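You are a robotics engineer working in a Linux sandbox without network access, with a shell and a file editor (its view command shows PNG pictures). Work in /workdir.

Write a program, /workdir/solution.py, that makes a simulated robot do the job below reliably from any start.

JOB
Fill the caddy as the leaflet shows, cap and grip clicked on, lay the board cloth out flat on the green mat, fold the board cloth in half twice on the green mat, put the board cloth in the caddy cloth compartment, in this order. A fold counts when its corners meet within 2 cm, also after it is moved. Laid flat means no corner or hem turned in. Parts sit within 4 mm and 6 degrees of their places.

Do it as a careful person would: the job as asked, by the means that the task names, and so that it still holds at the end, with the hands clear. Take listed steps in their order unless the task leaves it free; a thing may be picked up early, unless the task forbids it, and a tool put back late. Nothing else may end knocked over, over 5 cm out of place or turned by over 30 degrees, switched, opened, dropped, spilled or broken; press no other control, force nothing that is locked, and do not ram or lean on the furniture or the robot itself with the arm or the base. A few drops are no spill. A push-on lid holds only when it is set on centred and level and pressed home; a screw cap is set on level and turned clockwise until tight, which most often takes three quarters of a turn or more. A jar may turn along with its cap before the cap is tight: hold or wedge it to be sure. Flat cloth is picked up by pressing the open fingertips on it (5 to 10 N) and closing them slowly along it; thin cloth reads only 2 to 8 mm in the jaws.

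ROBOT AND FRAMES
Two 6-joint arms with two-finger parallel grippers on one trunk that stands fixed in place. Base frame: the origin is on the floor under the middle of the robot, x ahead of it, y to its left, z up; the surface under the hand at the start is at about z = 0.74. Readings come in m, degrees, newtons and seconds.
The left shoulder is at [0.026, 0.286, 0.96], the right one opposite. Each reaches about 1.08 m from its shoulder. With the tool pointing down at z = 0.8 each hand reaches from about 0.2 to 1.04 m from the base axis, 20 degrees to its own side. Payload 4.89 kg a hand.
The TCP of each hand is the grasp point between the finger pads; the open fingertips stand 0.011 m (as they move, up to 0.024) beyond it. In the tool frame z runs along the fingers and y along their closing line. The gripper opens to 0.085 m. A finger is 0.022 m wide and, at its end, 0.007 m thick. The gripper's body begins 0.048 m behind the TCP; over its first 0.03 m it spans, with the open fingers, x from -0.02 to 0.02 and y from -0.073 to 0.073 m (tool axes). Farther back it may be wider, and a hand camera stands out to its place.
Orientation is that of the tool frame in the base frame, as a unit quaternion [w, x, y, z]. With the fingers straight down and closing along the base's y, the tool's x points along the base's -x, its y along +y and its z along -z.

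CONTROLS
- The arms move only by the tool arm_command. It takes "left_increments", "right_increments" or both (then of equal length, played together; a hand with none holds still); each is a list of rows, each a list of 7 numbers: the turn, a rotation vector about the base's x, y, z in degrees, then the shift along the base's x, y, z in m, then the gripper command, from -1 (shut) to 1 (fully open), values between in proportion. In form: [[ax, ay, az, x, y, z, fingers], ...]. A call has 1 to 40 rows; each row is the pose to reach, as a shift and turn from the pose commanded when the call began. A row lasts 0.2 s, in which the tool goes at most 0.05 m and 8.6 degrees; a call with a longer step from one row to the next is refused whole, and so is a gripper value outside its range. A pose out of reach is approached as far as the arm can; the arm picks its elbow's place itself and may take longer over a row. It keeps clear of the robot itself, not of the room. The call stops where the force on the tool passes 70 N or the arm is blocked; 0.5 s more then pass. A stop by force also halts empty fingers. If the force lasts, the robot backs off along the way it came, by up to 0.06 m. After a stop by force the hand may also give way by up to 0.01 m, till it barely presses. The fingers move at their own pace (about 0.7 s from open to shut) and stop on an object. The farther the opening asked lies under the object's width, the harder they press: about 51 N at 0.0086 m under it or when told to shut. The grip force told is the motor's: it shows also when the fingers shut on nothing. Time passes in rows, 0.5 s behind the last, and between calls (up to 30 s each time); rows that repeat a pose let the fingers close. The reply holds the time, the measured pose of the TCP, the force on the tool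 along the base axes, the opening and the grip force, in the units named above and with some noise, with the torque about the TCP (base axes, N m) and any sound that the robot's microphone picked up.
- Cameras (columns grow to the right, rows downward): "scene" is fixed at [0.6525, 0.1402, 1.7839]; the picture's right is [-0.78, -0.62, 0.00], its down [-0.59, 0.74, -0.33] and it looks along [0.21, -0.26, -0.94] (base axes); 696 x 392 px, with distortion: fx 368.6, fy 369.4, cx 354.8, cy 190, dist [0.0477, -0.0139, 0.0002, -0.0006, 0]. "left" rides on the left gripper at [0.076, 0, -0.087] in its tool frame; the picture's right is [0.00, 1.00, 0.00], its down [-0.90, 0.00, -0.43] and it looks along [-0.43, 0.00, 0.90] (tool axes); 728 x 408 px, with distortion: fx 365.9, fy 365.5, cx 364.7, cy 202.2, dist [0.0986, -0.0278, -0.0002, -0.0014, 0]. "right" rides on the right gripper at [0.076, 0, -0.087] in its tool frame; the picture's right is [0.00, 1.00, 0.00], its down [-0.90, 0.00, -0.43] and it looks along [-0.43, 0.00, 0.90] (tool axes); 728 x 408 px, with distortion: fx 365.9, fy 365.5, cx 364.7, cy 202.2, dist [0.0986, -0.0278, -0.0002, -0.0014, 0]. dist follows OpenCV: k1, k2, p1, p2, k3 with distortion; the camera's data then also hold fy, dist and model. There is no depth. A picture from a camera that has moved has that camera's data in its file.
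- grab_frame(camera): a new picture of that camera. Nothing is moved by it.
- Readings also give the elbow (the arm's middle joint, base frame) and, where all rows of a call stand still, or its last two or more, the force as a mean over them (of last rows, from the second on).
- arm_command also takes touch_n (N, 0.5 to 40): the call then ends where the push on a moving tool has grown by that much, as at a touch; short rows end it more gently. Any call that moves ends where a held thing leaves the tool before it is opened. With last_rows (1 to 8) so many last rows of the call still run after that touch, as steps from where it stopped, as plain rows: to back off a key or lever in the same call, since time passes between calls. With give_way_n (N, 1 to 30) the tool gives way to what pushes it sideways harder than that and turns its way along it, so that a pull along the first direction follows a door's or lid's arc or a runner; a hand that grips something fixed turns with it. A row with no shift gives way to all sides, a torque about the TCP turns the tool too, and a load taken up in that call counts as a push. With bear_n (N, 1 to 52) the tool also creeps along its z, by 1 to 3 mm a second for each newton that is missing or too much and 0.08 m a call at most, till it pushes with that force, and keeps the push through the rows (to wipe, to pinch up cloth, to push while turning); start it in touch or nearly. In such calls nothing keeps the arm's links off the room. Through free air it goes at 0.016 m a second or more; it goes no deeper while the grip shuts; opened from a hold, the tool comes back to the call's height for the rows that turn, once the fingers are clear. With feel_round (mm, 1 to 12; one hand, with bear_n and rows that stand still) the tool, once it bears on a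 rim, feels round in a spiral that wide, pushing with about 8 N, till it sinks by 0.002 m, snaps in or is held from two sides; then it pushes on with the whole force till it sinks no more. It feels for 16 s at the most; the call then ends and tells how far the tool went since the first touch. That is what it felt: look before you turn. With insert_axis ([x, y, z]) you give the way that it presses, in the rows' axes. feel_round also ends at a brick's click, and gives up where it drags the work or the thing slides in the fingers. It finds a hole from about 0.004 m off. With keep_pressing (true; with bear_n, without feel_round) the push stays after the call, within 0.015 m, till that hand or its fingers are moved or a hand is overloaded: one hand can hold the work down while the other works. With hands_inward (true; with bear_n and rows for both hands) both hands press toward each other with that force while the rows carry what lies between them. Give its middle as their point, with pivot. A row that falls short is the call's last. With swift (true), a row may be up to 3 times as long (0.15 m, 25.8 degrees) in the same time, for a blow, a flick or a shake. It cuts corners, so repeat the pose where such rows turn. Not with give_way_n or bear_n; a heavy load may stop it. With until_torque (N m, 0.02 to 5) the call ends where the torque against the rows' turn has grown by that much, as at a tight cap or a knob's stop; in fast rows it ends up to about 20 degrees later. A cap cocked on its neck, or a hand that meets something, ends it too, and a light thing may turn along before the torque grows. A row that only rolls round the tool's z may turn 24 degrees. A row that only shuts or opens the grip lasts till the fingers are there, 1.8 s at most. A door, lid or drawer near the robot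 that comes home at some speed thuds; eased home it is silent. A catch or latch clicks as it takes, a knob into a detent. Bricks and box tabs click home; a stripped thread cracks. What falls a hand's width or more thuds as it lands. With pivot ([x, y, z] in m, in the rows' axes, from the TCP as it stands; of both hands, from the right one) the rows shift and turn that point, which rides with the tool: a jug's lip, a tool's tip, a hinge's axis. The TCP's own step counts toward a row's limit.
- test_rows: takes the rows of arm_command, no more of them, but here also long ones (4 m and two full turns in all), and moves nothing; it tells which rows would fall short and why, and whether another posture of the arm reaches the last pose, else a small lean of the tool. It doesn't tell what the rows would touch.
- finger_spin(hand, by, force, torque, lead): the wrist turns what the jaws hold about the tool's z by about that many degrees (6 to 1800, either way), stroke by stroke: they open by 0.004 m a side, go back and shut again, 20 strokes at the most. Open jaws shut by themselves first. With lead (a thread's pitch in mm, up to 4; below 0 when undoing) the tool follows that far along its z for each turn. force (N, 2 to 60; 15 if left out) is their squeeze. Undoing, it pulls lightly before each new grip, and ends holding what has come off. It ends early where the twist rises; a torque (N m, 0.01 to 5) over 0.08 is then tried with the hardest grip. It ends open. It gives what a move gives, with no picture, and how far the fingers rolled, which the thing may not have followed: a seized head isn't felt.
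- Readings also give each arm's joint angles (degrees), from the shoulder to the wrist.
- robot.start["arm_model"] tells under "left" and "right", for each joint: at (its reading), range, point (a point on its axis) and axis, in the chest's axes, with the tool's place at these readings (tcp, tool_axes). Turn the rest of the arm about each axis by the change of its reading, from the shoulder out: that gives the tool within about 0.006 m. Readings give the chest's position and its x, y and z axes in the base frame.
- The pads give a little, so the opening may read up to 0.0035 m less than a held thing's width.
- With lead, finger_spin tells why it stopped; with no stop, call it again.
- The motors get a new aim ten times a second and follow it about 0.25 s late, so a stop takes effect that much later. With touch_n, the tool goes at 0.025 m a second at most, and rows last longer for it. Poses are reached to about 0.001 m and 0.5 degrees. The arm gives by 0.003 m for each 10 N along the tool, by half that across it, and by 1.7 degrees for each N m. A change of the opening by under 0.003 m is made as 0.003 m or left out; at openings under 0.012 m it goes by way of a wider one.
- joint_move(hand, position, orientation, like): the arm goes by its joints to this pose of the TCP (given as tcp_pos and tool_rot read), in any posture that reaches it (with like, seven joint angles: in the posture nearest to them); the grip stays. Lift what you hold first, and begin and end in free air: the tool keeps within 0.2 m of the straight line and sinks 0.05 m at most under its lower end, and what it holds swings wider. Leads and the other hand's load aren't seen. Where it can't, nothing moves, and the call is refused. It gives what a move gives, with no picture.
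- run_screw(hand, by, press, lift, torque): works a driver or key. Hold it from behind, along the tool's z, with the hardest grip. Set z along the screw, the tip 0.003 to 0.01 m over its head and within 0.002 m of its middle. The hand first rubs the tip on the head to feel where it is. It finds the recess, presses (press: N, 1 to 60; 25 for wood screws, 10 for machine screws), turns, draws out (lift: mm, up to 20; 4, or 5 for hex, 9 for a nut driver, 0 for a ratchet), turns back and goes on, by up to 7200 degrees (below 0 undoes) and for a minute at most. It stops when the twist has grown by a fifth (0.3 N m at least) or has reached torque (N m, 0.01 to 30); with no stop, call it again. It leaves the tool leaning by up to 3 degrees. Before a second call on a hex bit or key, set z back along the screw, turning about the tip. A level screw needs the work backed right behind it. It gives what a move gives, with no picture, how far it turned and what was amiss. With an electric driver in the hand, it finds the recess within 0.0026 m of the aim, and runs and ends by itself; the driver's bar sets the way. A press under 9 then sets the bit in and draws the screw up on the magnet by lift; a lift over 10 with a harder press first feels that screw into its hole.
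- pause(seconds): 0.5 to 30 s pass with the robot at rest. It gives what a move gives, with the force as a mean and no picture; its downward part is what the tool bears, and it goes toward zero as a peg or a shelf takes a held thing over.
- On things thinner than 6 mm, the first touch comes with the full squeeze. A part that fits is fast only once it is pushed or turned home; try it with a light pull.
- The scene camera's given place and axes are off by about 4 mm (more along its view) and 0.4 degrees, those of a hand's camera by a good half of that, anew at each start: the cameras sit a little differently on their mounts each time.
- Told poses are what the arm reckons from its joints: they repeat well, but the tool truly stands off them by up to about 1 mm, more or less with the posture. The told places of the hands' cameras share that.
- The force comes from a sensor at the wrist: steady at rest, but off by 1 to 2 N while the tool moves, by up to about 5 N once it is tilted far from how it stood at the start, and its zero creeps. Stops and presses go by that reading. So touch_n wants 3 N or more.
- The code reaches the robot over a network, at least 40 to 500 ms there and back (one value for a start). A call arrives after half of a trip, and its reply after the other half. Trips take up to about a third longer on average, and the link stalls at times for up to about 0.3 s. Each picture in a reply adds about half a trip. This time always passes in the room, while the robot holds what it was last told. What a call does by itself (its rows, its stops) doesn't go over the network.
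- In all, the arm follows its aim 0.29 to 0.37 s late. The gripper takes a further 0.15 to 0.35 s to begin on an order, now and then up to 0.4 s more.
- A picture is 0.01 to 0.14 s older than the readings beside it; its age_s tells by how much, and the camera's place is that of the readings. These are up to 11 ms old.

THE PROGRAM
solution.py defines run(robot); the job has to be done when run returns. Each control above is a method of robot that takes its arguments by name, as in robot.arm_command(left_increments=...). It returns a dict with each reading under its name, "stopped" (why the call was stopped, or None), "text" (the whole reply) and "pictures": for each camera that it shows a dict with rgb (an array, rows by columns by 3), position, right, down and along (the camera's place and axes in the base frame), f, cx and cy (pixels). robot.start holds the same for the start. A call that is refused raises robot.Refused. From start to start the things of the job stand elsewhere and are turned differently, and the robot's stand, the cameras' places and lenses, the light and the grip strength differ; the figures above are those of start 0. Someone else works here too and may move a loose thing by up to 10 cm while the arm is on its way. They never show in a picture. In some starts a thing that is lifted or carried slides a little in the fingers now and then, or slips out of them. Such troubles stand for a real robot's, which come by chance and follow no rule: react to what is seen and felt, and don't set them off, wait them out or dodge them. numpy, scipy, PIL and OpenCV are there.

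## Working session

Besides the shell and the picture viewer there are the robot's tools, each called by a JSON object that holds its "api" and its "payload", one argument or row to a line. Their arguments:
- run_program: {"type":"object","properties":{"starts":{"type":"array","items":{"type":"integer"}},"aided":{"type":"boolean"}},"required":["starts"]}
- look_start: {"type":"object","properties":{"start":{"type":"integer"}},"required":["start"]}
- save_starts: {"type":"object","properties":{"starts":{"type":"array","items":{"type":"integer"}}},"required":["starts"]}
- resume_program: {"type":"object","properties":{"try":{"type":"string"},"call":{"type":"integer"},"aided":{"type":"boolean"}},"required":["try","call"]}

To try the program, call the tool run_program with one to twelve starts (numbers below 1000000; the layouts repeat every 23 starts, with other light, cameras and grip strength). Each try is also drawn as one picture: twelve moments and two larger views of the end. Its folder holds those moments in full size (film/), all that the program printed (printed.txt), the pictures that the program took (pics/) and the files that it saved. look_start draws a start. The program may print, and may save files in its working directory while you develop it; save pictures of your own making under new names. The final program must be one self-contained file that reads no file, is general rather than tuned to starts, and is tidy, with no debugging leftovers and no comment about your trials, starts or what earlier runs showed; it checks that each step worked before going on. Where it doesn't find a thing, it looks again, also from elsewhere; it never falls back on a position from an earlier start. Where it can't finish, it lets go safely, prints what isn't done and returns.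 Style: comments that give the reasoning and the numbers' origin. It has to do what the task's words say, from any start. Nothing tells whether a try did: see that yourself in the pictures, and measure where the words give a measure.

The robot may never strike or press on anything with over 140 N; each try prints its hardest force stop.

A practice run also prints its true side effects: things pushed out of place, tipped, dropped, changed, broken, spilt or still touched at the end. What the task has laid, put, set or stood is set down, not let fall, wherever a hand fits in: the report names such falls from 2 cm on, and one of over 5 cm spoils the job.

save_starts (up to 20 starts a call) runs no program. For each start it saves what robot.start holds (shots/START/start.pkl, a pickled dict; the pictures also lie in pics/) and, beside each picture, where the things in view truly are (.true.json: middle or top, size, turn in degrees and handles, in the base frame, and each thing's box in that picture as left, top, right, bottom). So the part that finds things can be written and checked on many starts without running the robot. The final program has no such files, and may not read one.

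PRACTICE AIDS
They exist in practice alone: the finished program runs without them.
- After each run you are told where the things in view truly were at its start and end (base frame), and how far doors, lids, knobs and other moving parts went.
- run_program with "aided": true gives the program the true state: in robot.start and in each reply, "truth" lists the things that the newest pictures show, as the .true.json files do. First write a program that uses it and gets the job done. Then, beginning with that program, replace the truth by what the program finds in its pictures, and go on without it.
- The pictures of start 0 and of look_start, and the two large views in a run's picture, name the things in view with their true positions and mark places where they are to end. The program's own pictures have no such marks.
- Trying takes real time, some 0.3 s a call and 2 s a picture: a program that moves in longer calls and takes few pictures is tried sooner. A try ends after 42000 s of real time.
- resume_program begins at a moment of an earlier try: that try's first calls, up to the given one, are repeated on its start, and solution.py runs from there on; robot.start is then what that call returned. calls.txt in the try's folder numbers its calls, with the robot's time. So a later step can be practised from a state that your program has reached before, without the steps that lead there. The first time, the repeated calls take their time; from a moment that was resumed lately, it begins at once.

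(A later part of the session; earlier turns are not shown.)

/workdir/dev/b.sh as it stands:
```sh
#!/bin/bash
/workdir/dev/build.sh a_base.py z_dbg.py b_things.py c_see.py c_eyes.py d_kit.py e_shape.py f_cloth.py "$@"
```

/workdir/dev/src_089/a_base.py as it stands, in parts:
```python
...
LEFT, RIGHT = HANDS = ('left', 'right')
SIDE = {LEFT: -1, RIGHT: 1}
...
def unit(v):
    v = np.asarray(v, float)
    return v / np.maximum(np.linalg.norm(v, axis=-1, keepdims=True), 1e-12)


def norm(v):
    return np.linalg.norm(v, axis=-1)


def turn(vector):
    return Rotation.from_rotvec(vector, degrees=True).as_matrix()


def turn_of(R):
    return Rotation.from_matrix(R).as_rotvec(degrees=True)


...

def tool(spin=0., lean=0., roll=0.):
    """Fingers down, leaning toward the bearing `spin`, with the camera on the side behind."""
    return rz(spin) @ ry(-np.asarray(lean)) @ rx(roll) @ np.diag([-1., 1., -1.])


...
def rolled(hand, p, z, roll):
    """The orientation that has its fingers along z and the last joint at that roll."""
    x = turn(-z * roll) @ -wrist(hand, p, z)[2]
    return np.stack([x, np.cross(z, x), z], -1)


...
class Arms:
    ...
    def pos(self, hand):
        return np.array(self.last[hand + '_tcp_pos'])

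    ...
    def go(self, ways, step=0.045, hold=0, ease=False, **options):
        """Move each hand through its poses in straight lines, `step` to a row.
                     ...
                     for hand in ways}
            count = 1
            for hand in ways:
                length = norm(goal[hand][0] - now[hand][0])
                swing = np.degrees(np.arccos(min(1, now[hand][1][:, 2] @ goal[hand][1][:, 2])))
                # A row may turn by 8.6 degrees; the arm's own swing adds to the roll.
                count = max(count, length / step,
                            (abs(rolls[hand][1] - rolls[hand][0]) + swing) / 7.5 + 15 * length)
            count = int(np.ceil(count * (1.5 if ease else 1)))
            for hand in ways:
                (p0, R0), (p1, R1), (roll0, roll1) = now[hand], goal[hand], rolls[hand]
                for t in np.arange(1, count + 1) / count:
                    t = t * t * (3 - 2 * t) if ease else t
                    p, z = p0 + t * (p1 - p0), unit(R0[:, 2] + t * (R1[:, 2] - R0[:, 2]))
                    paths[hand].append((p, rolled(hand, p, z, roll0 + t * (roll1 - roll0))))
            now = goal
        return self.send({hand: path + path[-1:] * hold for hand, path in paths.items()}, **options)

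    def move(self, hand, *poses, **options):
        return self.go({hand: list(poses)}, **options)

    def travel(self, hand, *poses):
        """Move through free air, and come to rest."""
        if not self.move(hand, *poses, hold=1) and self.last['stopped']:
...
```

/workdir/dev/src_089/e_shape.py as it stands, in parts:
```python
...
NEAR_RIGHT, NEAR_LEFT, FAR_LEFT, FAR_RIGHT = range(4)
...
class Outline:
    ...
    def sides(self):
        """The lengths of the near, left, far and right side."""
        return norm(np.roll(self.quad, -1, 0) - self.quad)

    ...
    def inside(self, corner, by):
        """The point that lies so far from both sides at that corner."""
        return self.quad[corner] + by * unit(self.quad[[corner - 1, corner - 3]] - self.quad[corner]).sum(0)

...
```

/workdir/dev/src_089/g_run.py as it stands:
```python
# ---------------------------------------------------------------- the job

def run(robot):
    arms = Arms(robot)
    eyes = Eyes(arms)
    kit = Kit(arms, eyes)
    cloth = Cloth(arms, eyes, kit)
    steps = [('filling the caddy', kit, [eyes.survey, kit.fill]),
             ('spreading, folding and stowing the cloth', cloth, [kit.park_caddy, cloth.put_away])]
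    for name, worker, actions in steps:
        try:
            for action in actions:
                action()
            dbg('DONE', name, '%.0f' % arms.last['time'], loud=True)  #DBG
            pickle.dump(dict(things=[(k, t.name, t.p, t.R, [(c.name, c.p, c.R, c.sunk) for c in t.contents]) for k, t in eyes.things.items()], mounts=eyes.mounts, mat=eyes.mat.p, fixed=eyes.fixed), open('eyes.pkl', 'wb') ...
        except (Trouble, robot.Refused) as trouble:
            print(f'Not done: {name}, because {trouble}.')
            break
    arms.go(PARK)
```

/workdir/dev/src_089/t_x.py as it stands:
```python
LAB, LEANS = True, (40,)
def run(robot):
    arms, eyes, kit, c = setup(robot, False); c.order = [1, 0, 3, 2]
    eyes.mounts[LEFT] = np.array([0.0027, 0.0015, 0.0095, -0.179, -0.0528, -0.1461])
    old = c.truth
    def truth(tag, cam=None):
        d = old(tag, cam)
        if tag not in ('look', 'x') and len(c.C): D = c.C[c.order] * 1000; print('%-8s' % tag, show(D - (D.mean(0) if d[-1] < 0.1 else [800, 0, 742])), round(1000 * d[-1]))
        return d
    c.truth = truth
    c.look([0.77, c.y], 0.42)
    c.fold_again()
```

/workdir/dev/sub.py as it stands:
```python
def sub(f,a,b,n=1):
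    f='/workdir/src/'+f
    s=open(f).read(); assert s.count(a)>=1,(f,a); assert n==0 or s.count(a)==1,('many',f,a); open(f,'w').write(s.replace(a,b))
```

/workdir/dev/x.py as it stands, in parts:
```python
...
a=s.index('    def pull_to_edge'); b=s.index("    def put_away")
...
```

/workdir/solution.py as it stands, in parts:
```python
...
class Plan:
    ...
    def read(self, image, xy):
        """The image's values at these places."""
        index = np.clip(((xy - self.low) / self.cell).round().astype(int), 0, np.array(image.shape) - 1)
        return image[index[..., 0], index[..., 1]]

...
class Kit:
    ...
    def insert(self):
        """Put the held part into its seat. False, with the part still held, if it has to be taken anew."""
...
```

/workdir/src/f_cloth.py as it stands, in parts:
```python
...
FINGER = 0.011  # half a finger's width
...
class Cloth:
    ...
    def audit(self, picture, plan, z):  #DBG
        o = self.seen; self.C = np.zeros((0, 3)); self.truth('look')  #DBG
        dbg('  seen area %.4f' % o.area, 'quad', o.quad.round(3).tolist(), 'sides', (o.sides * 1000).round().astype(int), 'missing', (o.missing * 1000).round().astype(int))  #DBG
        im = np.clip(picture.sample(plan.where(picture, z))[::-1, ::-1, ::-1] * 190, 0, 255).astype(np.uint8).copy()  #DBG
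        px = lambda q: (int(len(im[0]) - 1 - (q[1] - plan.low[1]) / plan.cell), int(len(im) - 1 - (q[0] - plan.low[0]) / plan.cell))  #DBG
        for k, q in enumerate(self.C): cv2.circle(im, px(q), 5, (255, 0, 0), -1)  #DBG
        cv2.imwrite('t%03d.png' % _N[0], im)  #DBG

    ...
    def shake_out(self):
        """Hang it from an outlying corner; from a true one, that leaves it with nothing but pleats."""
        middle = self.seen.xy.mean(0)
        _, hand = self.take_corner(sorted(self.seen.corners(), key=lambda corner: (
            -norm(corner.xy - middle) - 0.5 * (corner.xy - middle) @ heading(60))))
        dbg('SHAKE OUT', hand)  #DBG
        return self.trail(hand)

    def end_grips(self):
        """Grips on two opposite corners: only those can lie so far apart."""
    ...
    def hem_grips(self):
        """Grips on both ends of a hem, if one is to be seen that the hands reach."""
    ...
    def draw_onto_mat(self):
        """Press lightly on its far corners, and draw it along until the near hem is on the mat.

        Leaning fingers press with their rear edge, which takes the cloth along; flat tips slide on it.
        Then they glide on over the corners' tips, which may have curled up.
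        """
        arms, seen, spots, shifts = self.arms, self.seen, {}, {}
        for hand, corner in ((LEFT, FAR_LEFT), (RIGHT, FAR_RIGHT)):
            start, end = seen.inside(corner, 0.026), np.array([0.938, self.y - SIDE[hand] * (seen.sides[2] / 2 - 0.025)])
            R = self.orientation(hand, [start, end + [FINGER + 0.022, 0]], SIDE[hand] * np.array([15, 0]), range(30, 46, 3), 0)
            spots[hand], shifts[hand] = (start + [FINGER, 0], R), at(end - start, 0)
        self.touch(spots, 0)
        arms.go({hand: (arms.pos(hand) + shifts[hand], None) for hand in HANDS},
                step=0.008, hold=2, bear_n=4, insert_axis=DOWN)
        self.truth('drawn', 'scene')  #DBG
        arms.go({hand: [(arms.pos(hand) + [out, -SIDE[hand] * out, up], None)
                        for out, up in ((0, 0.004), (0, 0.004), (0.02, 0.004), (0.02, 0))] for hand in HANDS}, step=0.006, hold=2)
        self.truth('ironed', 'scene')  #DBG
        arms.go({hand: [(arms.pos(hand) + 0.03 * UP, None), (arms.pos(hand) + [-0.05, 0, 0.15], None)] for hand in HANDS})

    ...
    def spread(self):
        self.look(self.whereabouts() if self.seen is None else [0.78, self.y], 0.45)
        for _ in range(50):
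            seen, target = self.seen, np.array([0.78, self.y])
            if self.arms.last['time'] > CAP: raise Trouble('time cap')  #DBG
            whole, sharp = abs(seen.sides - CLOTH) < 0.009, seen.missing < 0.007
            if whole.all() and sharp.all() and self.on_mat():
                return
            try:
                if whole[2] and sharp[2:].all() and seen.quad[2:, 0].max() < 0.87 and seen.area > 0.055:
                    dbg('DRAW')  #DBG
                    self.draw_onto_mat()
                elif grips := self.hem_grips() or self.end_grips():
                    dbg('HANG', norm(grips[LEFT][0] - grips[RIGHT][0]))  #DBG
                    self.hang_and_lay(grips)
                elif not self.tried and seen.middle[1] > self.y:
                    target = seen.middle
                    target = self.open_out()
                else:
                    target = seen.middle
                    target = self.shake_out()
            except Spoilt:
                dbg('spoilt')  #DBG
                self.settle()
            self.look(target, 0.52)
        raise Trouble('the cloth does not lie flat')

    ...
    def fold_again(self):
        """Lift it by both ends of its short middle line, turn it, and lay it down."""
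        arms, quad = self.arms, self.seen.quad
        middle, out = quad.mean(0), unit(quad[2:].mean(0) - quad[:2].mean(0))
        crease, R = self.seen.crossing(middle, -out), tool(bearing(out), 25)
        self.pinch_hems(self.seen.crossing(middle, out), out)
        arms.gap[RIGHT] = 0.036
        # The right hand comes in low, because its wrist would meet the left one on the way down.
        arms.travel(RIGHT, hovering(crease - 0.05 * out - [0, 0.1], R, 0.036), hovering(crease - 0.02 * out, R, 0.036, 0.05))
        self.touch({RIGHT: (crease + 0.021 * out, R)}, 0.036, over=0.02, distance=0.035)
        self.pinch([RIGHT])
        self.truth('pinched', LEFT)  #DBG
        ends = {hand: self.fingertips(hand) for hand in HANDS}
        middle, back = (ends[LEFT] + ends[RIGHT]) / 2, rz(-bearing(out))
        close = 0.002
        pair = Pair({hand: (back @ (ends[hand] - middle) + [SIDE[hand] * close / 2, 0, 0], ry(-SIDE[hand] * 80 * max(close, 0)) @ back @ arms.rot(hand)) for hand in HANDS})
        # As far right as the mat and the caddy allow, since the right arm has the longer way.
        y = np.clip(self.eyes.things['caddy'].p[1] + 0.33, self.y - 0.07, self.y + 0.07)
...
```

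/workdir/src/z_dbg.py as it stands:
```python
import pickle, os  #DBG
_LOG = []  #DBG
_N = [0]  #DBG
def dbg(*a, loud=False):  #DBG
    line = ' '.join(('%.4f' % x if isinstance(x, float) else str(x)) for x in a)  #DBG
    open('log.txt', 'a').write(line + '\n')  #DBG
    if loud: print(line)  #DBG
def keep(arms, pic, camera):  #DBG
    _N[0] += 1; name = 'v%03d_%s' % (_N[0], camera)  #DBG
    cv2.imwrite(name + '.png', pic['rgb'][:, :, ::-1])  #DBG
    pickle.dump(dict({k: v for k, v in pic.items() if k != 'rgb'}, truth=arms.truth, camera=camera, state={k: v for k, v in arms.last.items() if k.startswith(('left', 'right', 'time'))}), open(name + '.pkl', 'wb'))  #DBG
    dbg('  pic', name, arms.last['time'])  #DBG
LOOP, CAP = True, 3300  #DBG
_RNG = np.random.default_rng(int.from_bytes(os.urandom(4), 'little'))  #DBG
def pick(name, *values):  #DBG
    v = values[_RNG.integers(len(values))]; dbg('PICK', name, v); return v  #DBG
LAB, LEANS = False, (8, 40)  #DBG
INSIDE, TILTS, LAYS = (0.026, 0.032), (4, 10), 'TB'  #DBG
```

```bash
cd /workdir; cat src/e_shape.py; cat dev/cyc.py; cat dev/seq.py; cat src/t_lab.py src/t_x.py
```

```text
# ---------------------------------------------------------------- seeing the cloth

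CLOTH = 0.293   # its side, measured when it lies flat
NEAR_RIGHT, NEAR_LEFT, FAR_LEFT, FAR_RIGHT = range(4)
Corner = namedtuple('Corner', 'xy angle into index')


class Outline:
    """The cloth's border as seen from above: anticlockwise, with a point to a millimetre."""

    def __init__(self, plan, mask):
        found = cv2.findContours(np.uint8(mask), cv2.RETR_EXTERNAL, cv2.CHAIN_APPROX_NONE)[0]
        cells = max(found, key=cv2.contourArea)[:, 0]
        self.area = cv2.contourArea(cells) * plan.cell ** 2
        xy = plan.xy[cells[:, 1], cells[:, 0]]
        xy = (np.roll(xy, 1, 0) + xy + np.roll(xy, -1, 0)) / 3
        length = np.cumsum(norm(xy - np.roll(xy, 1, 0)))
        self.xy = np.stack([np.interp(np.arange(0, length[-1], 0.001), length, xy[:, k], period=length[-1])
                            for k in (0, 1)], 1)
        self.middle = (self.xy.min(0) + self.xy.max(0)) / 2
        self.quad = self.four_sides()

    def corners(self):
        """Where the border turns sharply outward."""
        behind, ahead = (unit(np.roll(self.xy, k, 0) - self.xy) for k in (22, -22))
        angle = (bearing(behind.T) - bearing(ahead.T)) % 360
        sharpest = np.min([np.roll(angle, k) for k in range(-15, 16)], 0)
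        return [Corner(self.xy[k], angle[k], unit(behind[k] + ahead[k]), k)
                for k in np.flatnonzero((angle < 150) & (angle == sharpest))]

    def depth(self, xy):
        """How far inside the border a point lies."""
        return cv2.pointPolygonTest(np.float32(1000 * self.xy), tuple(1000. * xy), True) / 1000

    def hems(self):
        """Stretches of the border that may be one whole hem, each with how unlike that it looks."""
        for a, b in permutations(self.corners(), 2):
            stretch = np.roll(self.xy, -a.index, 0)[:(b.index - a.index) % len(self.xy)]
            arc, chord = 0.001 * len(stretch), norm(a.xy - b.xy)
            odd = sum(max(abs(corner.angle - 88) - 10, 0) for corner in (a, b))
            yield abs(arc - CLOTH) / 0.03 + (arc - chord) / 0.02 + odd / 50, stretch

    def four_sides(self):
        """Where straight lines along its four sides meet, whether or not the cloth gets there."""
        middle, along = rectangle(self.xy)
        R = rz(wrap(along, 90))[:2, :2]
        local = (self.xy - middle) @ R
        share = local / abs(local).max(0)
        lines = []
        for axis, way in ((1, -1), (0, -1), (1, 1), (0, 1)):
            side = local[(way * share[:, axis] > 0) & (abs(share[:, 1 - axis]) < 0.8)]
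            slope, offset = np.polyfit(side[:, 1 - axis], side[:, axis], 1)
            lines.append(([1, -slope] if axis == 0 else [-slope, 1], offset))
        return middle + np.array([np.linalg.solve([a[0], b[0]], [a[1], b[1]])
                                  for a, b in zip(lines, lines[1:] + lines[:1])]) @ R.T

    @property
    def sides(self):
        """The lengths of the near, left, far and right side."""
        return norm(np.roll(self.quad, -1, 0) - self.quad)

    @property
    def spans(self):
        """Its full depth on the left, and its full width on the far side."""
        x, y = ((self.xy - self.middle) @ rz(bearing(self.quad[NEAR_LEFT] - self.quad[NEAR_RIGHT]) - 90)[:2, :2]).T
        return np.array([np.ptp(x[y > 0.02]), np.ptp(y[x > 0])])

    @property
    def missing(self):
        """How far the cloth falls short of each of those four corners."""
        return norm(self.quad[:, None] - self.xy).min(1)

    def inside(self, corner, by):
        """The point that lies so far from both sides at that corner."""
        return self.quad[corner] + by * unit(self.quad[[corner - 1, corner - 3]] - self.quad[corner]).sum(0)

    def crossing(self, start, way):
        """Where a line from a point on the cloth leaves it."""
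        off = self.xy - start
        ahead = off @ way
        return start + way * ahead[(ahead > 0) & (norm(off - ahead[:, None] * way) < 0.012)].mean()

    def spots(self):
        """Places all over the cloth, the innermost first, for when no corner can be taken."""
        points = grid(*(np.arange(low, high, 0.02) for low, high in zip(self.xy.min(0), self.xy.max(0))))
        return [Corner(xy - 0.028 * heading(way), 180, heading(way), 0)
                for xy in sorted(points, key=self.depth, reverse=True)[:20] for way in (0, 90, -90)]


def bared_strip(picture, hem, out):
    """Where the lower layer ends, and how far from there the upper one's hem shows as a dark line."""
    inward, aside = np.arange(-0.012, 0.035, 0.0005), np.arange(-0.012, 0.0121, 0.001)
    xy = hem - inward[:, None, None] * out + aside[:, None] * [-out[1], out[0]]
    rgb = picture.sample(picture.project(np.dstack([xy, np.full(xy.shape[:2], MAT_Z + 0.002)])))
    edge = (looks('orange', rgb).mean(1) > 0.5).argmax()
    red = cv2.blur(rgb[..., 0], (5, 1))
    dark = 1 - red / cv2.morphologyEx(red, cv2.MORPH_CLOSE, np.ones((9, 1), np.uint8))
    dark[:edge + 4] = 0
    # The darkest spots of mere grain do not lie in a line.
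    darkest = inward[dark.argmax(0)]
    line = np.median(darkest)
    dbg('  line', line, np.mean(abs(darkest - line) < 0.0016), np.median(dark.max(0)))  #DBG
    return hem - inward[edge] * out, line - inward[edge] if np.mean(abs(darkest - line) < 0.0016) > 0.7 else 0.


def corner_likeness(picture, plan, z):
    """For each cell, how clearly a far hem and a left hem meet there, from 0 to 1.

    A hem casts a thin shadow, so that it shows on another layer too.
    """
    uv = plan.where(picture, z)
    rgb, free = picture.sample(uv), cv2.erode(picture.sample(uv, picture.free), plan.disc(0.003))
    light = np.log(np.maximum(plan.blur(rgb[..., 0] - 0.5 * rgb[..., 2], 0.0006), 0.05))
    sides = []
    for axis in (0, 1):
        drop = np.roll(light, 2, axis) - np.roll(light, -2, axis)
        beside, around = (np.maximum(np.roll(drop, k, axis), np.roll(drop, -k, axis)) for k in (2, 5))
        # Grain makes steps of up to 2 %, and the shading of a wrinkle is as steep all around.
        hem = np.clip((drop - np.maximum(around, 0)) / 0.04, -1, 1) * (drop > 0.8 * beside)
        hem *= free * np.roll(looks('orange', rgb), 3, axis)
        rays = [cv2.line(np.zeros((91, 91)), (45, 45), np.int32(45.5 - 45 * heading(90 * axis + angle)), 1)
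                for angle in range(-33, 34, 3)]
        sides.append(np.max([cv2.filter2D(hem, -1, ray / ray.sum()) for ray in rays], 0))
    return np.minimum(*sides)


def stack_corners(pictures, near, floor):
    """The top layer's corner, which is the innermost in view, and the lower corner farthest from it."""
    plan, z = Plan(near - 0.08, near + 0.03, 0.0005), floor + 0.002
    X = grid(*np.add.outer(near, np.arange(-0.05, 0.02, 0.0007)), z + np.arange(0, 0.026, 0.001))
    score = np.mean([plan.read(corner_likeness(picture, plan, z),
                               (X + (X - picture.eye) * (X[:, 2:] - z) / (picture.eye[2] - X[:, 2:]))[:, :2])
                     for picture in pictures], 0)
    clear = X[score >= min(0.58, score.max())]
    close = norm(X[:, :2] - clear[clear[:, :2].sum(1).argmin(), :2]) < 0.005
    top = X[close & (score >= 0.93 * score[close].max())].mean(0)
    xy = plan.xy[plan.blur(plan.votes(pictures[-1:], 'orange', z), 0.0005) > 0.5]
    outermost = xy[(xy @ heading(np.array([20, 45, 70]))).argmax(0)]
    dbg('  corner', top, score[close].max(), outermost.round(3).tolist())  #DBG
    return top, at(max(outermost, key=lambda corner: norm(corner - top[:2])), z)
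import sys,glob,re,ast,numpy as np
np.set_printoptions(linewidth=200,suppress=True)
def cycles(*runs):
    out=[]
    for run in runs:
      for d in sorted(glob.glob('/workdir/runs/%s_start*'%run)):
        try: L=open(d+'/log.txt').read().split('\n')
        except FileNotFoundError: continue
        last=None; c=None; pic=None
        for l in L:
            if l.startswith('  pic'): pic=l.split()[1]
            m=re.match(r'TRUE (\w+) (\d+) (\[\[.*\]\]) open',l)
            if m:
                C=np.array(ast.literal_eval(m[3])); tag=m[1]
                if tag=='look': last=C
                elif c is not None and not c.get('end'):
                    c[tag]=C[c['order']]*1000; c.setdefault('all',[]).append((tag,c[tag])); c['t1']=int(m[2]); c['pic_'+tag]=pic
            if l.startswith('FLAT') and last is not None:
                q=last-last.mean(0); f=lambda sx,sy:int(np.argmax(q[:,0]*sx+q[:,1]*sy))
                o=[f(1,1),f(-1,1),f(-1,-1),f(1,-1)]
                c=dict(id=d.split('/')[-1].replace('_start','_'),dir=d,t=int(l.split()[1]),order=o,flat=last[o]*1000,strips=[],P={},notes=[]); out.append(c)
            if c is None or c.get('end'): continue
            if l.startswith('  strip'): c['strips'].append(round(1000*float(l.split()[-1])))
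            if l.startswith('PICK'): c['P'][l.split()[1]]=l.split()[2].rstrip('0') if '.' in l else l.split()[2]
            if l.startswith(('  scooped','  faces')): c['g_'+l.split()[0]]=[round(1000*float(x),1) for x in re.findall(r'[\d.]+',l.split(']')[0])]
            if l.startswith('LOST'): c['notes'].append('LOST')
            m=re.match(r'(FOLD2|STOWED|EDGE2) \d+ est (\d+) \[(.*?)\] \[(.*?)\]',l)
            if m: c['est_'+m[1]]=(int(m[2]),list(map(int,m[3].split())),list(map(int,m[4].split())))
            if l.startswith(('SPOILT','ACCEPTED')): c['end']=l.split()[0]
    return out
def mx(D): return max(np.linalg.norm(a-b) for a in D for b in D)
def rel(D): return ' '.join('%4d%4d%4d |'%tuple(q) for q in (D-D.mean(0)).round())
if __name__=='__main__':
    for c in cycles(*sys.argv[1:]):
        f=c.get('fold1'); 
        print(c['id'],c['t'],'f1',None if f is None else round(max(np.linalg.norm(f[0]-f[1]),np.linalg.norm(f[2]-f[3]))),c['strips'],
          *['%s %d%s'%(k[0]+k[-1],round(mx(c[k])),'(%d)'%c['est_'+k][0] if 'est_'+k in c else '') for k in ('FOLD2','scooped','edge','STOWED') if k in c],*c['notes'],c.get('end','')[:3])
import sys,glob,re
for d in sorted(glob.glob('/workdir/runs/%s_start*'%sys.argv[1])):
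    s=''
    for l in open(d+'/log.txt'):
        m=re.match(r'TRUE look (\d+) .* open ([\d.]+)',l)
        if m: s+='%d '%round(100*float(m[2]))
        for k,v in (('HANG','H'),('DRAW','D'),('SHAKE','S'),('OPEN OUT','O'),('spoilt','!'),('FLAT','\n   FLAT'),('SMOOTH','M'),('TUG','T'),('UNTUCK','U')):
            if l.startswith(k): s+=v+(l.split()[1]+' ' if k=='FLAT' else 'e' if k=='HANG' and float(l.split()[1])>0.29 else '')
    print(d[-7:],s)
def setup(robot, fresh):
    arms = Arms(robot); eyes = Eyes(arms); kit = Kit(arms, eyes); c = Cloth(arms, eyes, kit)
    if fresh: arms.go(PARK, hold=1)
    eyes.snap('scene'); T = {t['name']: t for t in arms.truth}
    m = T['green mat']; eyes.mat = Thing('mat', at(m.get('top', m.get('centre')), MAT_Z))
    eyes.things['caddy'] = Thing('caddy', at(T['kit caddy']['centre'], TABLE + 0.001), rz(T['kit caddy']['yaw']))
    return arms, eyes, kit, c
def corners(c, cam='scene'):
    c.truth('x', cam); return c.C[c.order] * 1000
def order_folded(c):
    c.truth('x', 'scene'); C = c.C; o = np.argsort(-C[:, 1]); a = o[:2][np.argsort(-C[o[:2], 2])]; b = o[2:][np.argsort(C[o[2:], 2])]
    c.order = [*a, *b]
def show(D): return ' '.join('%4d%4d%4d|' % tuple(q) for q in D.round())
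LAB, LEANS, INSIDE, TILTS, LAYS = True, (40,), (0.028,), (8,), 'TTTBBB'
def run(robot):
    arms, eyes, kit, c = setup(robot, False); c.order = [1, 0, 3, 2]
    eyes.mounts[LEFT] = np.array([0.0027, 0.0015, 0.0095, -0.179, -0.0528, -0.1461])
    old = c.truth
    def truth(tag, cam=None):
        d = old(tag, cam)
        if tag not in ('look', 'x') and len(c.C): D = c.C[c.order] * 1000; print('%-8s' % tag, show(D - (D.mean(0) if d[-1] < 0.1 else [800, 0, 742])), round(1000 * d[-1]))
        return d
    c.truth = truth
    c.look([0.77, 0.03], 0.3, MAT_Z + 0.004)
    c.stow()
```

```bash
cd /workdir; python3 dev/seq.py 086; for s in 72 74 78; do echo == $s; grep -E "seen area|^HANG|^DRAW|^FLAT|^SHAKE" runs/086_start$s/log.txt | sed -E 's/quad.*sides/sides/' | tail -44 | paste -sd' ' | sed 's/  seen area/\n/g' | tail -22; done
```

```text
start71 23 O56 H60 H!62 S30 S41 H60 H77 77 H79 79 D100 
   FLAT826 51 27 26 30 30 S26 S23 S26 S34 S24 S36 S30 S41 H64 H69 69 H76 76 H74 74 H78 78 H72 72 H78 78 H76 76 D94 H78 78 H79 79 D95 H80 80 H78 78 D93 H!95 H77 77 D94 H78 78 D97 H77 77 D92 H80 80 H79 79 D94 H78 78 H77 77 D94 H!91 H79 79 H79 79 D95 H!87 H73 73 H79 79 D93 H!86 H65 65 
start72 26 O64 H75 H77 77 H77 77 D100 
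   FLAT558 51 26 27 27 27 S44 H58 H70 H76 76 D100 
   FLAT1019 51 27 27 28 28 S24 S44 H61 H78 78 D98 H79 79 D98 H77 77 D99 H78 78 D99 H78 78 D98 H78 78 D100 H78 78 D99 H78 78 D99 H77 77 D100 H78 78 D99 H79 79 D99 H79 79 D99 H78 78 D100 H77 77 D100 H79 79 D100 H79 79 D99 H79 79 D100 H79 79 D99 H79 79 D100 H78 78 D100 H79 79 D99 H78 78 D99 H78 78 D100 H78 78 
start74 22 O60 H72 H72 H75 75 D100 
   FLAT692 52 26 28 S39 S34 S34 S27 S37 H65 H81 H77 77 D100 
   FLAT1231 51 26 26 27 27 27 S23 S33 S36 S33 S30 S24 S26 S28 S28 S25 S24 S30 S34 S34 He38 38 38 He40 40 40 H51 H79 H77 77 H77 77 H78 78 H80 80 H79 79 H78 78 H78 78 H78 78 H77 77 H78 78 H77 77 H78 78 H78 78 H80 80 H78 78 H79 79 H77 77 H78 78 H79 79 
start76 26 O67 H74 74 D100 
   FLAT552 52 28 28 18 S21 S18 S27 S52 H!51 H!52 H!50 H!49 H52 H74 H69 H71 H67 H69 H70 H70 H!69 H75 H75 H67 67 H71 71 H69 69 H78 78 D95 H78 78 H79 79 D96 96 H81 81 H80 80 D94 H78 78 D96 H78 78 D94 H80 80 D94 H81 81 D89 H81 81 D95 H78 78 D97 H77 77 D46 46 H67 67 D94 H77 77 D100 
   FLAT3184 52 26 26 
start77 25 O!60 60 H73 H77 77 D99 
   FLAT557 51 27 26 27 27 S27 S21 S44 H68 H77 77 D100 
   FLAT1046 51 26 27 28 28 S25 S42 H53 H76 76 H78 78 D96 H78 78 D95 H78 78 D94 H78 78 D95 H79 79 D95 H80 80 D94 H75 75 H79 79 D95 H74 74 D94 H76 76 D95 H80 80 D93 93 H77 77 D93 H78 78 D93 H74 74 H79 79 D96 H78 78 D96 H!90 H79 79 D94 H79 79 D95 H80 80 D93 H81 81 D95 H!94 H79 79 D93 H80 80 H80 80 
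start78 30 O70 H82 H!24 S30 S37 S33 S32 S28 S41 H49 H79 H77 77 H74 74 D98 
   FLAT1187 51 51 H77 77 D100 
   FLAT1322 51 27 26 27 27 27 S28 S26 S27 S37 S38 H40 H59 H77 77 H78 78 H78 78 D93 H77 77 D96 H77 77 D94 H78 78 D97 H76 76 H79 79 D95 H77 77 D93 H73 73 D99 
   FLAT2632 50 25 26 S49 H69 H76 76 H75 75 D98 H76 76 H76 76 D98 H76 76 D99 H76 76 D99 
start79 27 O67 H72 H78 78 D100 
   FLAT588 52 25 25 S36 S37 S42 He49 H76 76 D100 
   FLAT957 52 25 25 28 28 S24 S23 S31 S37 H32 He44 44 H74 H74 74 D99 
   FLAT1618 50 50 H52 H48 H77 77 H80 80 D94 94 H78 78 D95 95 H78 78 D95 H70 70 H78 78 D96 96 H80 80 D100 
   FLAT2315 50 21 S35 He49 H47 He45 H44 H46 S40 He39 39 H72 H73 73 H77 77 D100 
   FLAT3023 51 26 26 27 27 S25 
start80 23 O64 H77 H78 78 D100 100 
   FLAT546 52 27 27 26 26 S24 S25 S30 S41 H39 H47 H60 H76 76 D98 
   FLAT1190 52 26 26 28 28 S24 S30 S32 He45 45 H60 H78 78 D100 
   FLAT1747 51 26 25 27 27 S30 S32 S37 H31 S31 S49 H71 H73 73 H77 77 D100 
   FLAT2416 52 27 26 26 26 S26 S28 S36 He41 H60 H74 74 D97 H77 77 D100 
   FLAT3048 50 26 26 S37 H70 H72 72 
start81 21 O67 H85 H78 78 D100 
   FLAT524 51 26 25 27 27 S28 S30 S42 H49 H49 H52 S32 S37 S42 H56 H77 77 D99 
   FLAT1318 50 25 25 27 27 S28 S21 S42 H62 H75 75 D100 
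   FLAT1824 51 27 27 26 26 S27 S45 S51 H68 H77 77 D100 
   FLAT2303 50 25 26 27 27 S31 S32 S37 S34 S35 He48 H76 H71 H76 76 D99 H78 78 H78 78 D99 
   FLAT3130 51 26 27 26 26 
start82 19 O44 H!47 H74 H77 77 D100 
   FLAT573 51 25 26 27 27 S26 S20 S18 S17 S21 S33 He48 H61 H82 82 H!83 83 H78 78 D98 H76 76 H72 72 D94 H75 75 H81 81 D93 H71 71 H79 79 D93 H73 73 H80 80 D94 H75 75 H!78 78 H80 80 D95 H75 75 H71 71 D93 H74 74 H71 71 D93 H75 75 H70 70 H76 76 H78 78 D93 H76 76 H71 71 D94 H76 76 H!77 77 H69 69 H76 76 H71 71 D93 H75 75 H!29 
start85 
start89 21 O23 S31 S29 S28 S32 He!23 S26 S43 H78 78 H77 77 H80 80 D100 H77 77 H80 80 D100 H78 78 H79 79 D99 
   FLAT1137 51 26 26 26 26 S29 S31 S27 S44 He47 H72 H!71 H76 76 D100 H77 77 H76 76 D100 
   FLAT1891 52 25 26 S39 H58 H79 H77 77 D97 H77 77 D93 H76 76 D95 H!93 93 H73 73 D94 H77 77 D93 H!91 H69 69 D94 94 H77 77 D96 H!91 H76 76 D93 93 H79 79 D94 H77 77 D91 H68 68 H73 73 H!72 72 H75 75 H79 79 
== 72
 0.0639 sides [287 220 296 218] missing [1 1 2 3] DRAW 
 0.0852 sides [287 297 295 290] missing [9 4 0 1] HANG 0.2370 
 0.0628 sides [288 221 296 212] missing [15  2  2  3] 
 0.0638 sides [287 218 296 219] missing [1 1 2 4] DRAW 
 0.0853 sides [287 296 294 293] missing [10  6  1  1] HANG 0.2356 
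 0.0631 sides [288 220 296 213] missing [15  2  2  3] 
 0.0639 sides [288 219 296 219] missing [1 1 1 3] DRAW 
 0.0851 sides [286 296 293 293] missing [9 6 1 0] HANG 0.2347 
 0.0633 sides [288 222 296 214] missing [15  2  1  4] 
 0.0643 sides [288 220 296 220] missing [1 1 1 4] DRAW 
 0.0854 sides [287 297 295 291] missing [10  4  0  1] HANG 0.2381 
 0.0630 sides [283 222 300 212] missing [17  3  1  6] 
 0.0640 sides [289 220 296 218] missing [0 1 1 3] DRAW 
 0.0852 sides [287 296 292 293] missing [9 6 1 0] HANG 0.2382 
 0.0632 sides [286 222 298 213] missing [16  3  1  4] 
 0.0640 sides [288 220 296 217] missing [0 1 1 3] DRAW 
 0.0856 sides [289 296 293 293] missing [9 4 1 1] HANG 0.2410 
 0.0630 sides [287 222 297 212] missing [16  3  1  4] 
 0.0640 sides [288 220 296 218] missing [0 1 2 3] DRAW 
 0.0854 sides [289 297 293 291] missing [10  6  1  0] HANG 0.2371 
 0.0629 sides [288 223 297 210] missing [15  3  1  4] 
 0.0639 sides [287 220 297 217] missing [0 2 2 4]
== 74
 0.0626 sides [289 215 295 217] missing [15  1  8  6] 
 0.0638 sides [289 215 295 223] missing [5 1 9 6] HANG 0.2451 
 0.0630 sides [291 219 293 216] missing [18  2  2 11] 
 0.0646 sides [291 220 292 224] missing [ 5  3  2 11] HANG 0.2416 
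 0.0633 sides [290 220 297 215] missing [13  1  9  5] 
 0.0646 sides [290 219 297 223] missing [5 1 9 5] HANG 0.2481 
 0.0625 sides [288 214 296 218] missing [18  0  4 13] 
 0.0642 sides [289 217 296 224] missing [ 5  2  4 13] HANG 0.2448 
 0.0630 sides [290 220 297 213] missing [15  2  7  5] 
 0.0643 sides [289 218 297 222] missing [6 1 8 5] HANG 0.2491 
 0.0631 sides [293 219 294 214] missing [19  2  3 11] 
 0.0648 sides [292 221 294 221] missing [ 6  3  3 10] HANG 0.2452 
 0.0635 sides [289 220 296 217] missing [13  1  8  6] 
 0.0645 sides [289 220 296 222] missing [3 1 9 6] HANG 0.2481 
 0.0631 sides [293 219 293 215] missing [18  3  2 11] 
 0.0646 sides [293 221 294 221] missing [ 5  3  2 10] HANG 0.2469 
 0.0633 sides [291 218 297 217] missing [16  2  8  5] 
 0.0647 sides [291 217 297 225] missing [4 2 8 5] HANG 0.2491 
 0.0626 sides [291 215 296 215] missing [17  2  2 12] 
 0.0641 sides [291 217 296 221] missing [ 5  2  2 11] HANG 0.2464 
 0.0629 sides [291 219 297 212] missing [16  3  8  4] 
 0.0644 sides [291 218 296 222] missing [5 1 8 4]
== 78
 0.0850 sides [289 292 292 294] missing [6 6 2 2] FLAT 2632 
 0.0427 sides [291 146 300 142] missing [2 1 2 6] 
 0.0223 sides [145 150 152 152] missing [9 3 5 2] 
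 0.0215 sides [143 149 150 147] missing [6 7 5 5] SHAKE OUT left 
 0.0407 sides [316 170 162 162] missing [ 7 29  5  0] HANG 0.2038 
 0.0580 sides [282 254 270 144] missing [ 1 27 30 13] HANG 0.2320 
 0.0625 sides [290 217 288 217] missing [ 5  2 12  1] 
 0.0631 sides [290 220 288 219] missing [ 2  2 13  1] HANG 0.2445 
 0.0618 sides [290 206 292 222] missing [5 3 5 3] 
 0.0625 sides [289 210 291 223] missing [5 5 5 3] DRAW 
 0.0835 sides [294 282 293 286] missing [4 8 3 2] HANG 0.2536 
 0.0640 sides [292 221 292 219] missing [3 2 8 5] 
 0.0645 sides [292 222 292 221] missing [2 2 8 5] HANG 0.2431 
 0.0617 sides [290 202 295 222] missing [4 1 4 6] 
 0.0626 sides [290 206 295 224] missing [4 2 5 5] DRAW 
 0.0837 sides [295 286 293 282] missing [3 6 2 3] HANG 0.2531 
 0.0643 sides [292 220 295 219] missing [1 1 6 3] 
 0.0647 sides [292 222 295 220] missing [1 2 6 3] DRAW 
 0.0837 sides [293 287 292 283] missing [3 4 3 0] HANG 0.2522 
 0.0628 sides [289 211 294 222] missing [3 2 6 4] 
 0.0636 sides [289 215 293 224] missing [4 3 6 5] DRAW 
 0.0844 sides [295 284 293 289] missing [3 4 2 2]
```

```bash
cd /workdir; cat dev/tm.py dev/pics.py dev/sub.py | head -60; for s in 72 74 77; do grep -E "^  pic|seen area" runs/086_start$s/log.txt | grep -B1 "seen area" | grep -v "^--" | sed -E 's/quad.*sides/sides/' | paste - - | tail -5; done
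```

```text
import sys,cv2,glob,numpy as np
# tm.py size cols dirs...
size,n=int(sys.argv[1]),int(sys.argv[2]); ims=[]
for d in sys.argv[3:]:
    a,b=0,999
    if ':' in d: d,a,b=d.split(':'); a=int(a); b=int(b)
    for k,f in list(enumerate(sorted(glob.glob('/workdir/runs/%s/t[0-9]*.png'%d))))[a:b]:
        im=cv2.resize(cv2.imread(f)[40:-40,40:-40],(size,size),interpolation=cv2.INTER_AREA)
        cv2.putText(im,'%s %d'%(d.split('start')[1],k),(3,size-4),0,0.45,(255,255,255),1); ims.append(im)
while len(ims)%n: ims.append(ims[0]*0)
cv2.imwrite('/workdir/dev/a.png',np.vstack([np.hstack(ims[k:k+n]) for k in range(0,len(ims),n)]))
import sys,cv2,glob,numpy as np
# pics.py run_start cols width n n n...
d,n,w=sys.argv[1],int(sys.argv[2]),int(sys.argv[3]); ims=[]
for k in sys.argv[4:]:
    if '_start' in k: d=k; continue
    f=glob.glob('/workdir/runs/%s/v%03d_*.png'%(d,int(k)))[0]; im=cv2.resize(cv2.imread(f),(w,w*408//728),interpolation=cv2.INTER_AREA)
    cv2.putText(im,k,(3,14),0,0.5,(255,255,0),1); ims.append(im)
while len(ims)%n: ims.append(ims[0]*0)
cv2.imwrite('/workdir/dev/a.png',np.vstack([np.hstack(ims[k:k+n]) for k in range(0,len(ims),n)]))
def sub(f,a,b,n=1):
    f='/workdir/src/'+f
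    s=open(f).read(); assert s.count(a)>=1,(f,a); assert n==0 or s.count(a)==1,('many',f,a); open(f,'w').write(s.replace(a,b))
  pic v295_left 3201.3000	  seen area 0.0630 sides [287 222 297 212] missing [16  3  1  4]
  pic v296_left 3203.1000	  seen area 0.0640 sides [288 220 296 218] missing [0 1 2 3]
  pic v299_left 3230.1000	  seen area 0.0854 sides [289 297 293 291] missing [10  6  1  0]
  pic v302_left 3279.3000	  seen area 0.0629 sides [288 223 297 210] missing [15  3  1  4]
  pic v303_left 3281.1000	  seen area 0.0639 sides [287 220 297 217] missing [0 2 2 4]
  pic v224_left 3225.3000	  seen area 0.0647 sides [291 217 297 225] missing [4 2 8 5]
  pic v227_left 3279.9000	  seen area 0.0626 sides [291 215 296 215] missing [17  2  2 12]
  pic v228_left 3282.2000	  seen area 0.0641 sides [291 217 296 221] missing [ 5  2  2 11]
  pic v231_left 3336.1000	  seen area 0.0629 sides [291 219 297 212] missing [16  3  8  4]
  pic v232_left 3338.4000	  seen area 0.0644 sides [291 218 296 222] missing [5 1 8 4]
  pic v287_left 3209.3000	  seen area 0.0812 sides [294 270 294 281] missing [3 2 0 5]
  pic v290_left 3261.5000	  seen area 0.0624 sides [288 218 295 213] missing [12  1  4  7]
  pic v291_left 3263.3000	  seen area 0.0641 sides [288 222 295 221] missing [4 3 3 7]
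  pic v294_left 3312.6000	  seen area 0.0630 sides [292 217 295 215] missing [12  2  5  5]
  pic v295_left 3314.4000	  seen area 0.0640 sides [292 217 295 220] missing [2 2 5 5]
```

```bash
cd /workdir; python3 - <<'E'
import cv2,numpy as np
ims=[cv2.imread('runs/086_start%d/t%03d.png'%a)[60:-100,100:-100] for a in ((72,299),(74,228),(74,232),(77,287))]
cv2.imwrite('dev/a.png',np.hstack(ims))
E
```

```text
Traceback (most recent call last):
  File "<stdin>", line 3, in <module>
ValueError: all the input array dimensions except for the concatenation axis must match exactly, but along dimension 0, the array at index 0 has size 441 and the array at index 2 has size 440
```

View /workdir/dev/a.png

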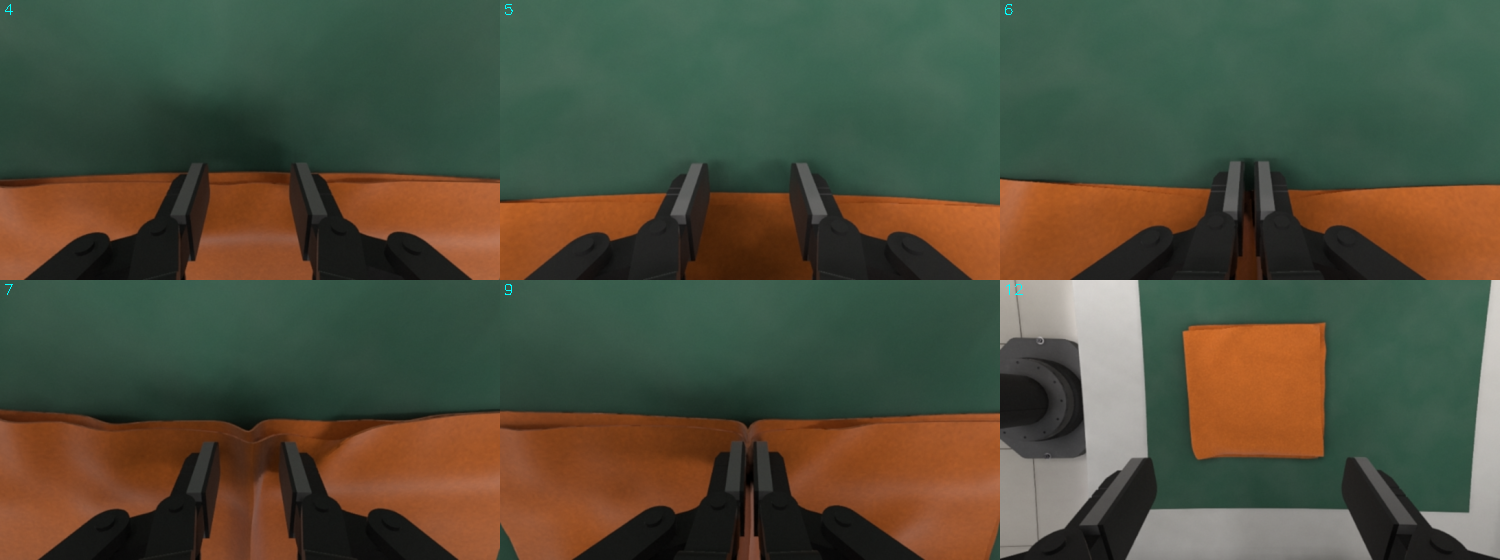

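```bash
cd /workdir; python3 - <<'E'
import cv2,numpy as np
ims=[cv2.imread('runs/086_start%d/t%03d.png'%a)[60:500,100:500] for a in ((72,299),(74,228),(74,232),(77,287))]
cv2.imwrite('dev/a.png',np.hstack(ims))
E
```

```text
(no output)
```

View /workdir/dev/a.png

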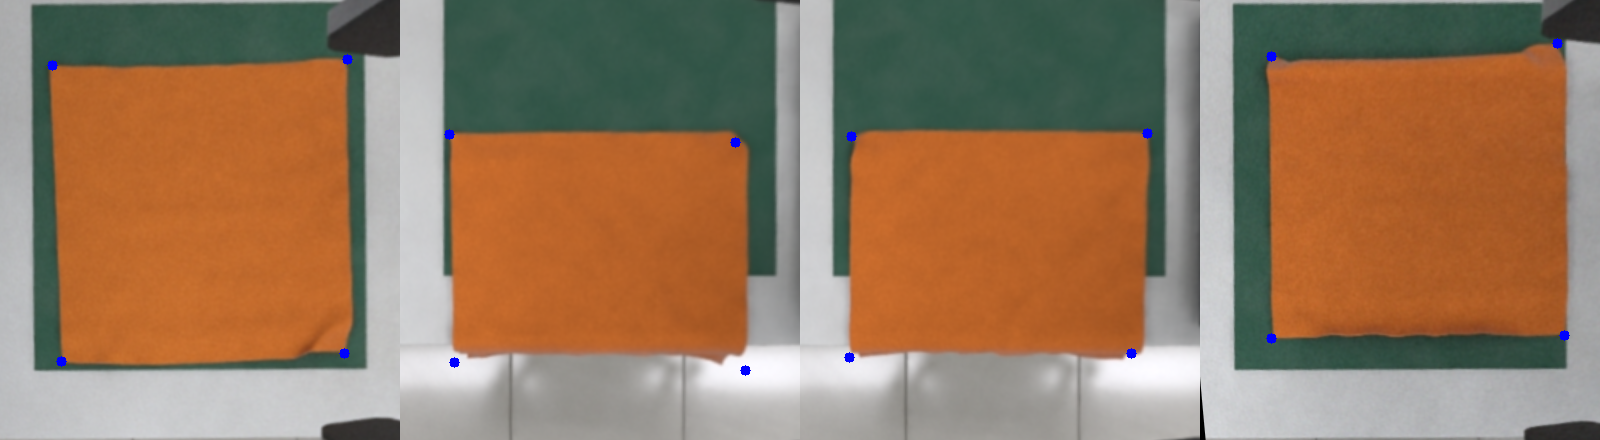

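```bash
cd /workdir; python3 - <<'E'
import glob,re,ast,numpy as np
for d in sorted(glob.glob('runs/086_start*')):
    out=[]
    for l in open(d+'/log.txt'):
        m=re.match(r'TRUE drawn (\d+) (\[\[.*\]\]) open ([\d.]+)',l)
        if m:
            C=np.array(ast.literal_eval(m[2])); F=C[np.argsort(-C[:,0])[:2]]; F=F[np.argsort(-F[:,1])]
            out.append('%d/%d(%d)'%(*np.round((F[:,0]-0.938)*1000),100*float(m[3])))
    print(d[-2:],' '.join(out[:12]))
E
```

```text
71 17/25(100) 26/23(97) 26/18(96) 23/20(95) 27/18(95) 15/20(97) 19/18(96) 26/18(97) 24/18(96) 26/19(96) 24/20(95)
72 27/17(100) 22/24(100) 22/23(98) 27/18(98) 27/17(100) 27/22(99) 24/18(98) 28/18(100) 27/18(98) 25/22(99) 28/18(100) 16/23(99)
74 18/23(100) 17/24(100)
76 24/24(100) 22/25(95) 22/22(96) 21/19(94) 26/23(95) 21/18(95) 25/18(96) 24/23(96) 26/24(96) 22/17(96) 24/22(96) 18/21(93)
77 25/19(99) 20/23(100) 18/25(95) 22/22(96) 17/21(96) 24/19(95) 20/22(96) 24/21(94) 25/16(96) 18/20(95) 24/18(95) 22/24(95)
78 27/23(98) 18/20(100) 25/21(96) 28/25(96) 21/19(96) 26/24(97) 27/26(93) 23/14(96) 25/24(99) 27/30(98) 19/29(97) 26/26(99)
79 24/19(100) 18/22(100) 24/22(99) 15/23(95) 19/24(95) 18/25(95) 16/22(96) 19/22(100) 18/29(100)
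80 26/26(100) 21/25(98) 24/26(100) 23/23(100) 24/26(96) 28/20(100)
81 23/20(100) 18/12(99) 18/18(100) 25/9(100) 21/15(99) 18/17(99)
82 23/23(100) 25/17(98) 23/20(92) 25/24(94) 23/24(94) 23/25(94) 25/19(94) 23/21(92) 22/20(92) 25/18(94) 22/18(93) 23/18(93)
85 
89 22/22(99) 21/23(99) 22/23(99) 23/24(100) 24/24(100) 23/25(95) 19/24(95) 24/21(97) 21/24(95) 24/17(96) 18/24(94) 25/17(94)
```

```bash
cd /workdir; python3 - <<'E'
import sys; sys.path.insert(0,'dev')
from sub import sub
sub('a_base.py','''            count = int(np.ceil(count * (1.5 if ease else 1)))
            for hand in ways:
                (p0, R0), (p1, R1), (roll0, roll1) = now[hand], goal[hand], rolls[hand]
                for t in np.arange(1, count + 1) / count:
                    t = t * t * (3 - 2 * t) if ease else t
                    p, z = p0 + t * (p1 - p0), unit(R0[:, 2] + t * (R1[:, 2] - R0[:, 2]))
                    paths[hand].append((p, rolled(hand, p, z, roll0 + t * (roll1 - roll0))))
            now = goal
''','''            count = int(np.ceil(count * (1.5 if ease else 1)))
            before = now
            for t in np.arange(1, count + 1) / count:
                t, row = t * t * (3 - 2 * t) if ease else t, {}
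                for hand in ways:
                    (p0, R0), (p1, R1), (roll0, roll1) = now[hand], goal[hand], rolls[hand]
                    p, z = p0 + t * (p1 - p0), unit(R0[:, 2] + t * (R1[:, 2] - R0[:, 2]))
                    row[hand] = p, rolled(hand, p, z, roll0 + t * (roll1 - roll0))
                # With the wrist nearly straight, the hand can turn faster still.
                parts = 1 + max(norm(turn_of(row[hand][1] @ before[hand][1].T)) for hand in ways) // 8.2
                for hand in ways:
                    paths[hand] += [between(before[hand], row[hand], k / parts) for k in np.arange(parts) + 1]
                before = row
            now = goal
''')
sub('a_base.py','''def tool(spin=0.''','''def between(a, b, share):
    """The pose that lies this share of the way from one to the other."""
    return a[0] + share * (b[0] - a[0]), turn(share * turn_of(b[1] @ a[1].T)) @ a[1]


def tool(spin=0.''')
sub('e_shape.py','''    def inside(self, corner, by):
        """The point that lies so far from both sides at that corner."""
        return self.quad[corner] + by * unit(self.quad[[corner - 1, corner - 3]] - self.quad[corner]).sum(0)
''','''    def inside(self, corner, depth, width):
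        """The point that lies so far inside the near or far side at that corner, and so far inside the other."""
        return self.quad[corner] + [depth, width] @ unit(self.quad[[3 - corner, corner ^ 1]] - self.quad[corner])
''')
sub('f_cloth.py','''        for hand, corner in ((LEFT, FAR_LEFT), (RIGHT, FAR_RIGHT)):
            start, end = seen.inside(corner, 0.026), np.array([0.938, self.y - SIDE[hand] * (seen.sides[2] / 2 - 0.025)])
''','''        depth, width = pick('ddepth', 0.011, 0.016), pick('dwidth', 0.016, 0.026)
        for hand, corner in ((LEFT, FAR_LEFT), (RIGHT, FAR_RIGHT)):
            start = seen.inside(corner, depth, width)
            end = np.array([0.964 - depth, self.y - SIDE[hand] * (seen.sides[2] / 2 + 0.001 - width)])
''')
sub('f_cloth.py',"[start, end + [FINGER + 0.022, 0]]","[start, end + [FINGER + depth - 0.004, 0]]")
sub('f_cloth.py','''        arms.go({hand: [(arms.pos(hand) + [out, -SIDE[hand] * out, up], None)
                        for out, up in ((0, 0.004), (0, 0.004), (0.02, 0.004), (0.02, 0))] for hand in HANDS}, step=0.006, hold=2)''',
'''        arms.go({hand: [(arms.pos(hand) + [out * (depth - 0.006), -SIDE[hand] * out * (width - 0.006), up], None)
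                        for out, up in ((0, 0.004), (0, 0.004), (1, 0.004), (1, 0))] for hand in HANDS}, step=0.006, hold=2)''')
sub('f_cloth.py','''        for _ in range(50):
            seen, target''','''        lays = 0
        for k in range(60):
            seen, target''')
sub('f_cloth.py',"seen.missing < 0.007\n","seen.missing < np.interp(k, [6, 14], [0.007, 0.0095])\n")
sub('f_cloth.py','''                elif grips := self.hem_grips() or self.end_grips():
''','''                elif grips := lays < 4 and (self.hem_grips() or self.end_grips()):
                    lays += seen.area > 0.06
''')
sub('f_cloth.py','''                else:
                    target = seen.middle
                    target = self.shake_out()''','''                else:
                    lays, target = 0, seen.middle
                    target = self.shake_out()''')
sub('f_cloth.py',"(crease + 0.021 * out, R)","(crease + pick('crease', 0.0135, 0.016, 0.021) * out, R)")
sub('z_dbg.py',"True, 3300","True, 1900")
E
grep -n "seen.inside\|\.inside(" src/*.py; dev/b.sh g_run.py; python3 -c "import ast;ast.parse(open('/workdir/solution.py').read())"
```

```text
src/f_cloth.py:362:            start = seen.inside(corner, depth, width)
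2276 ../solution.py
```

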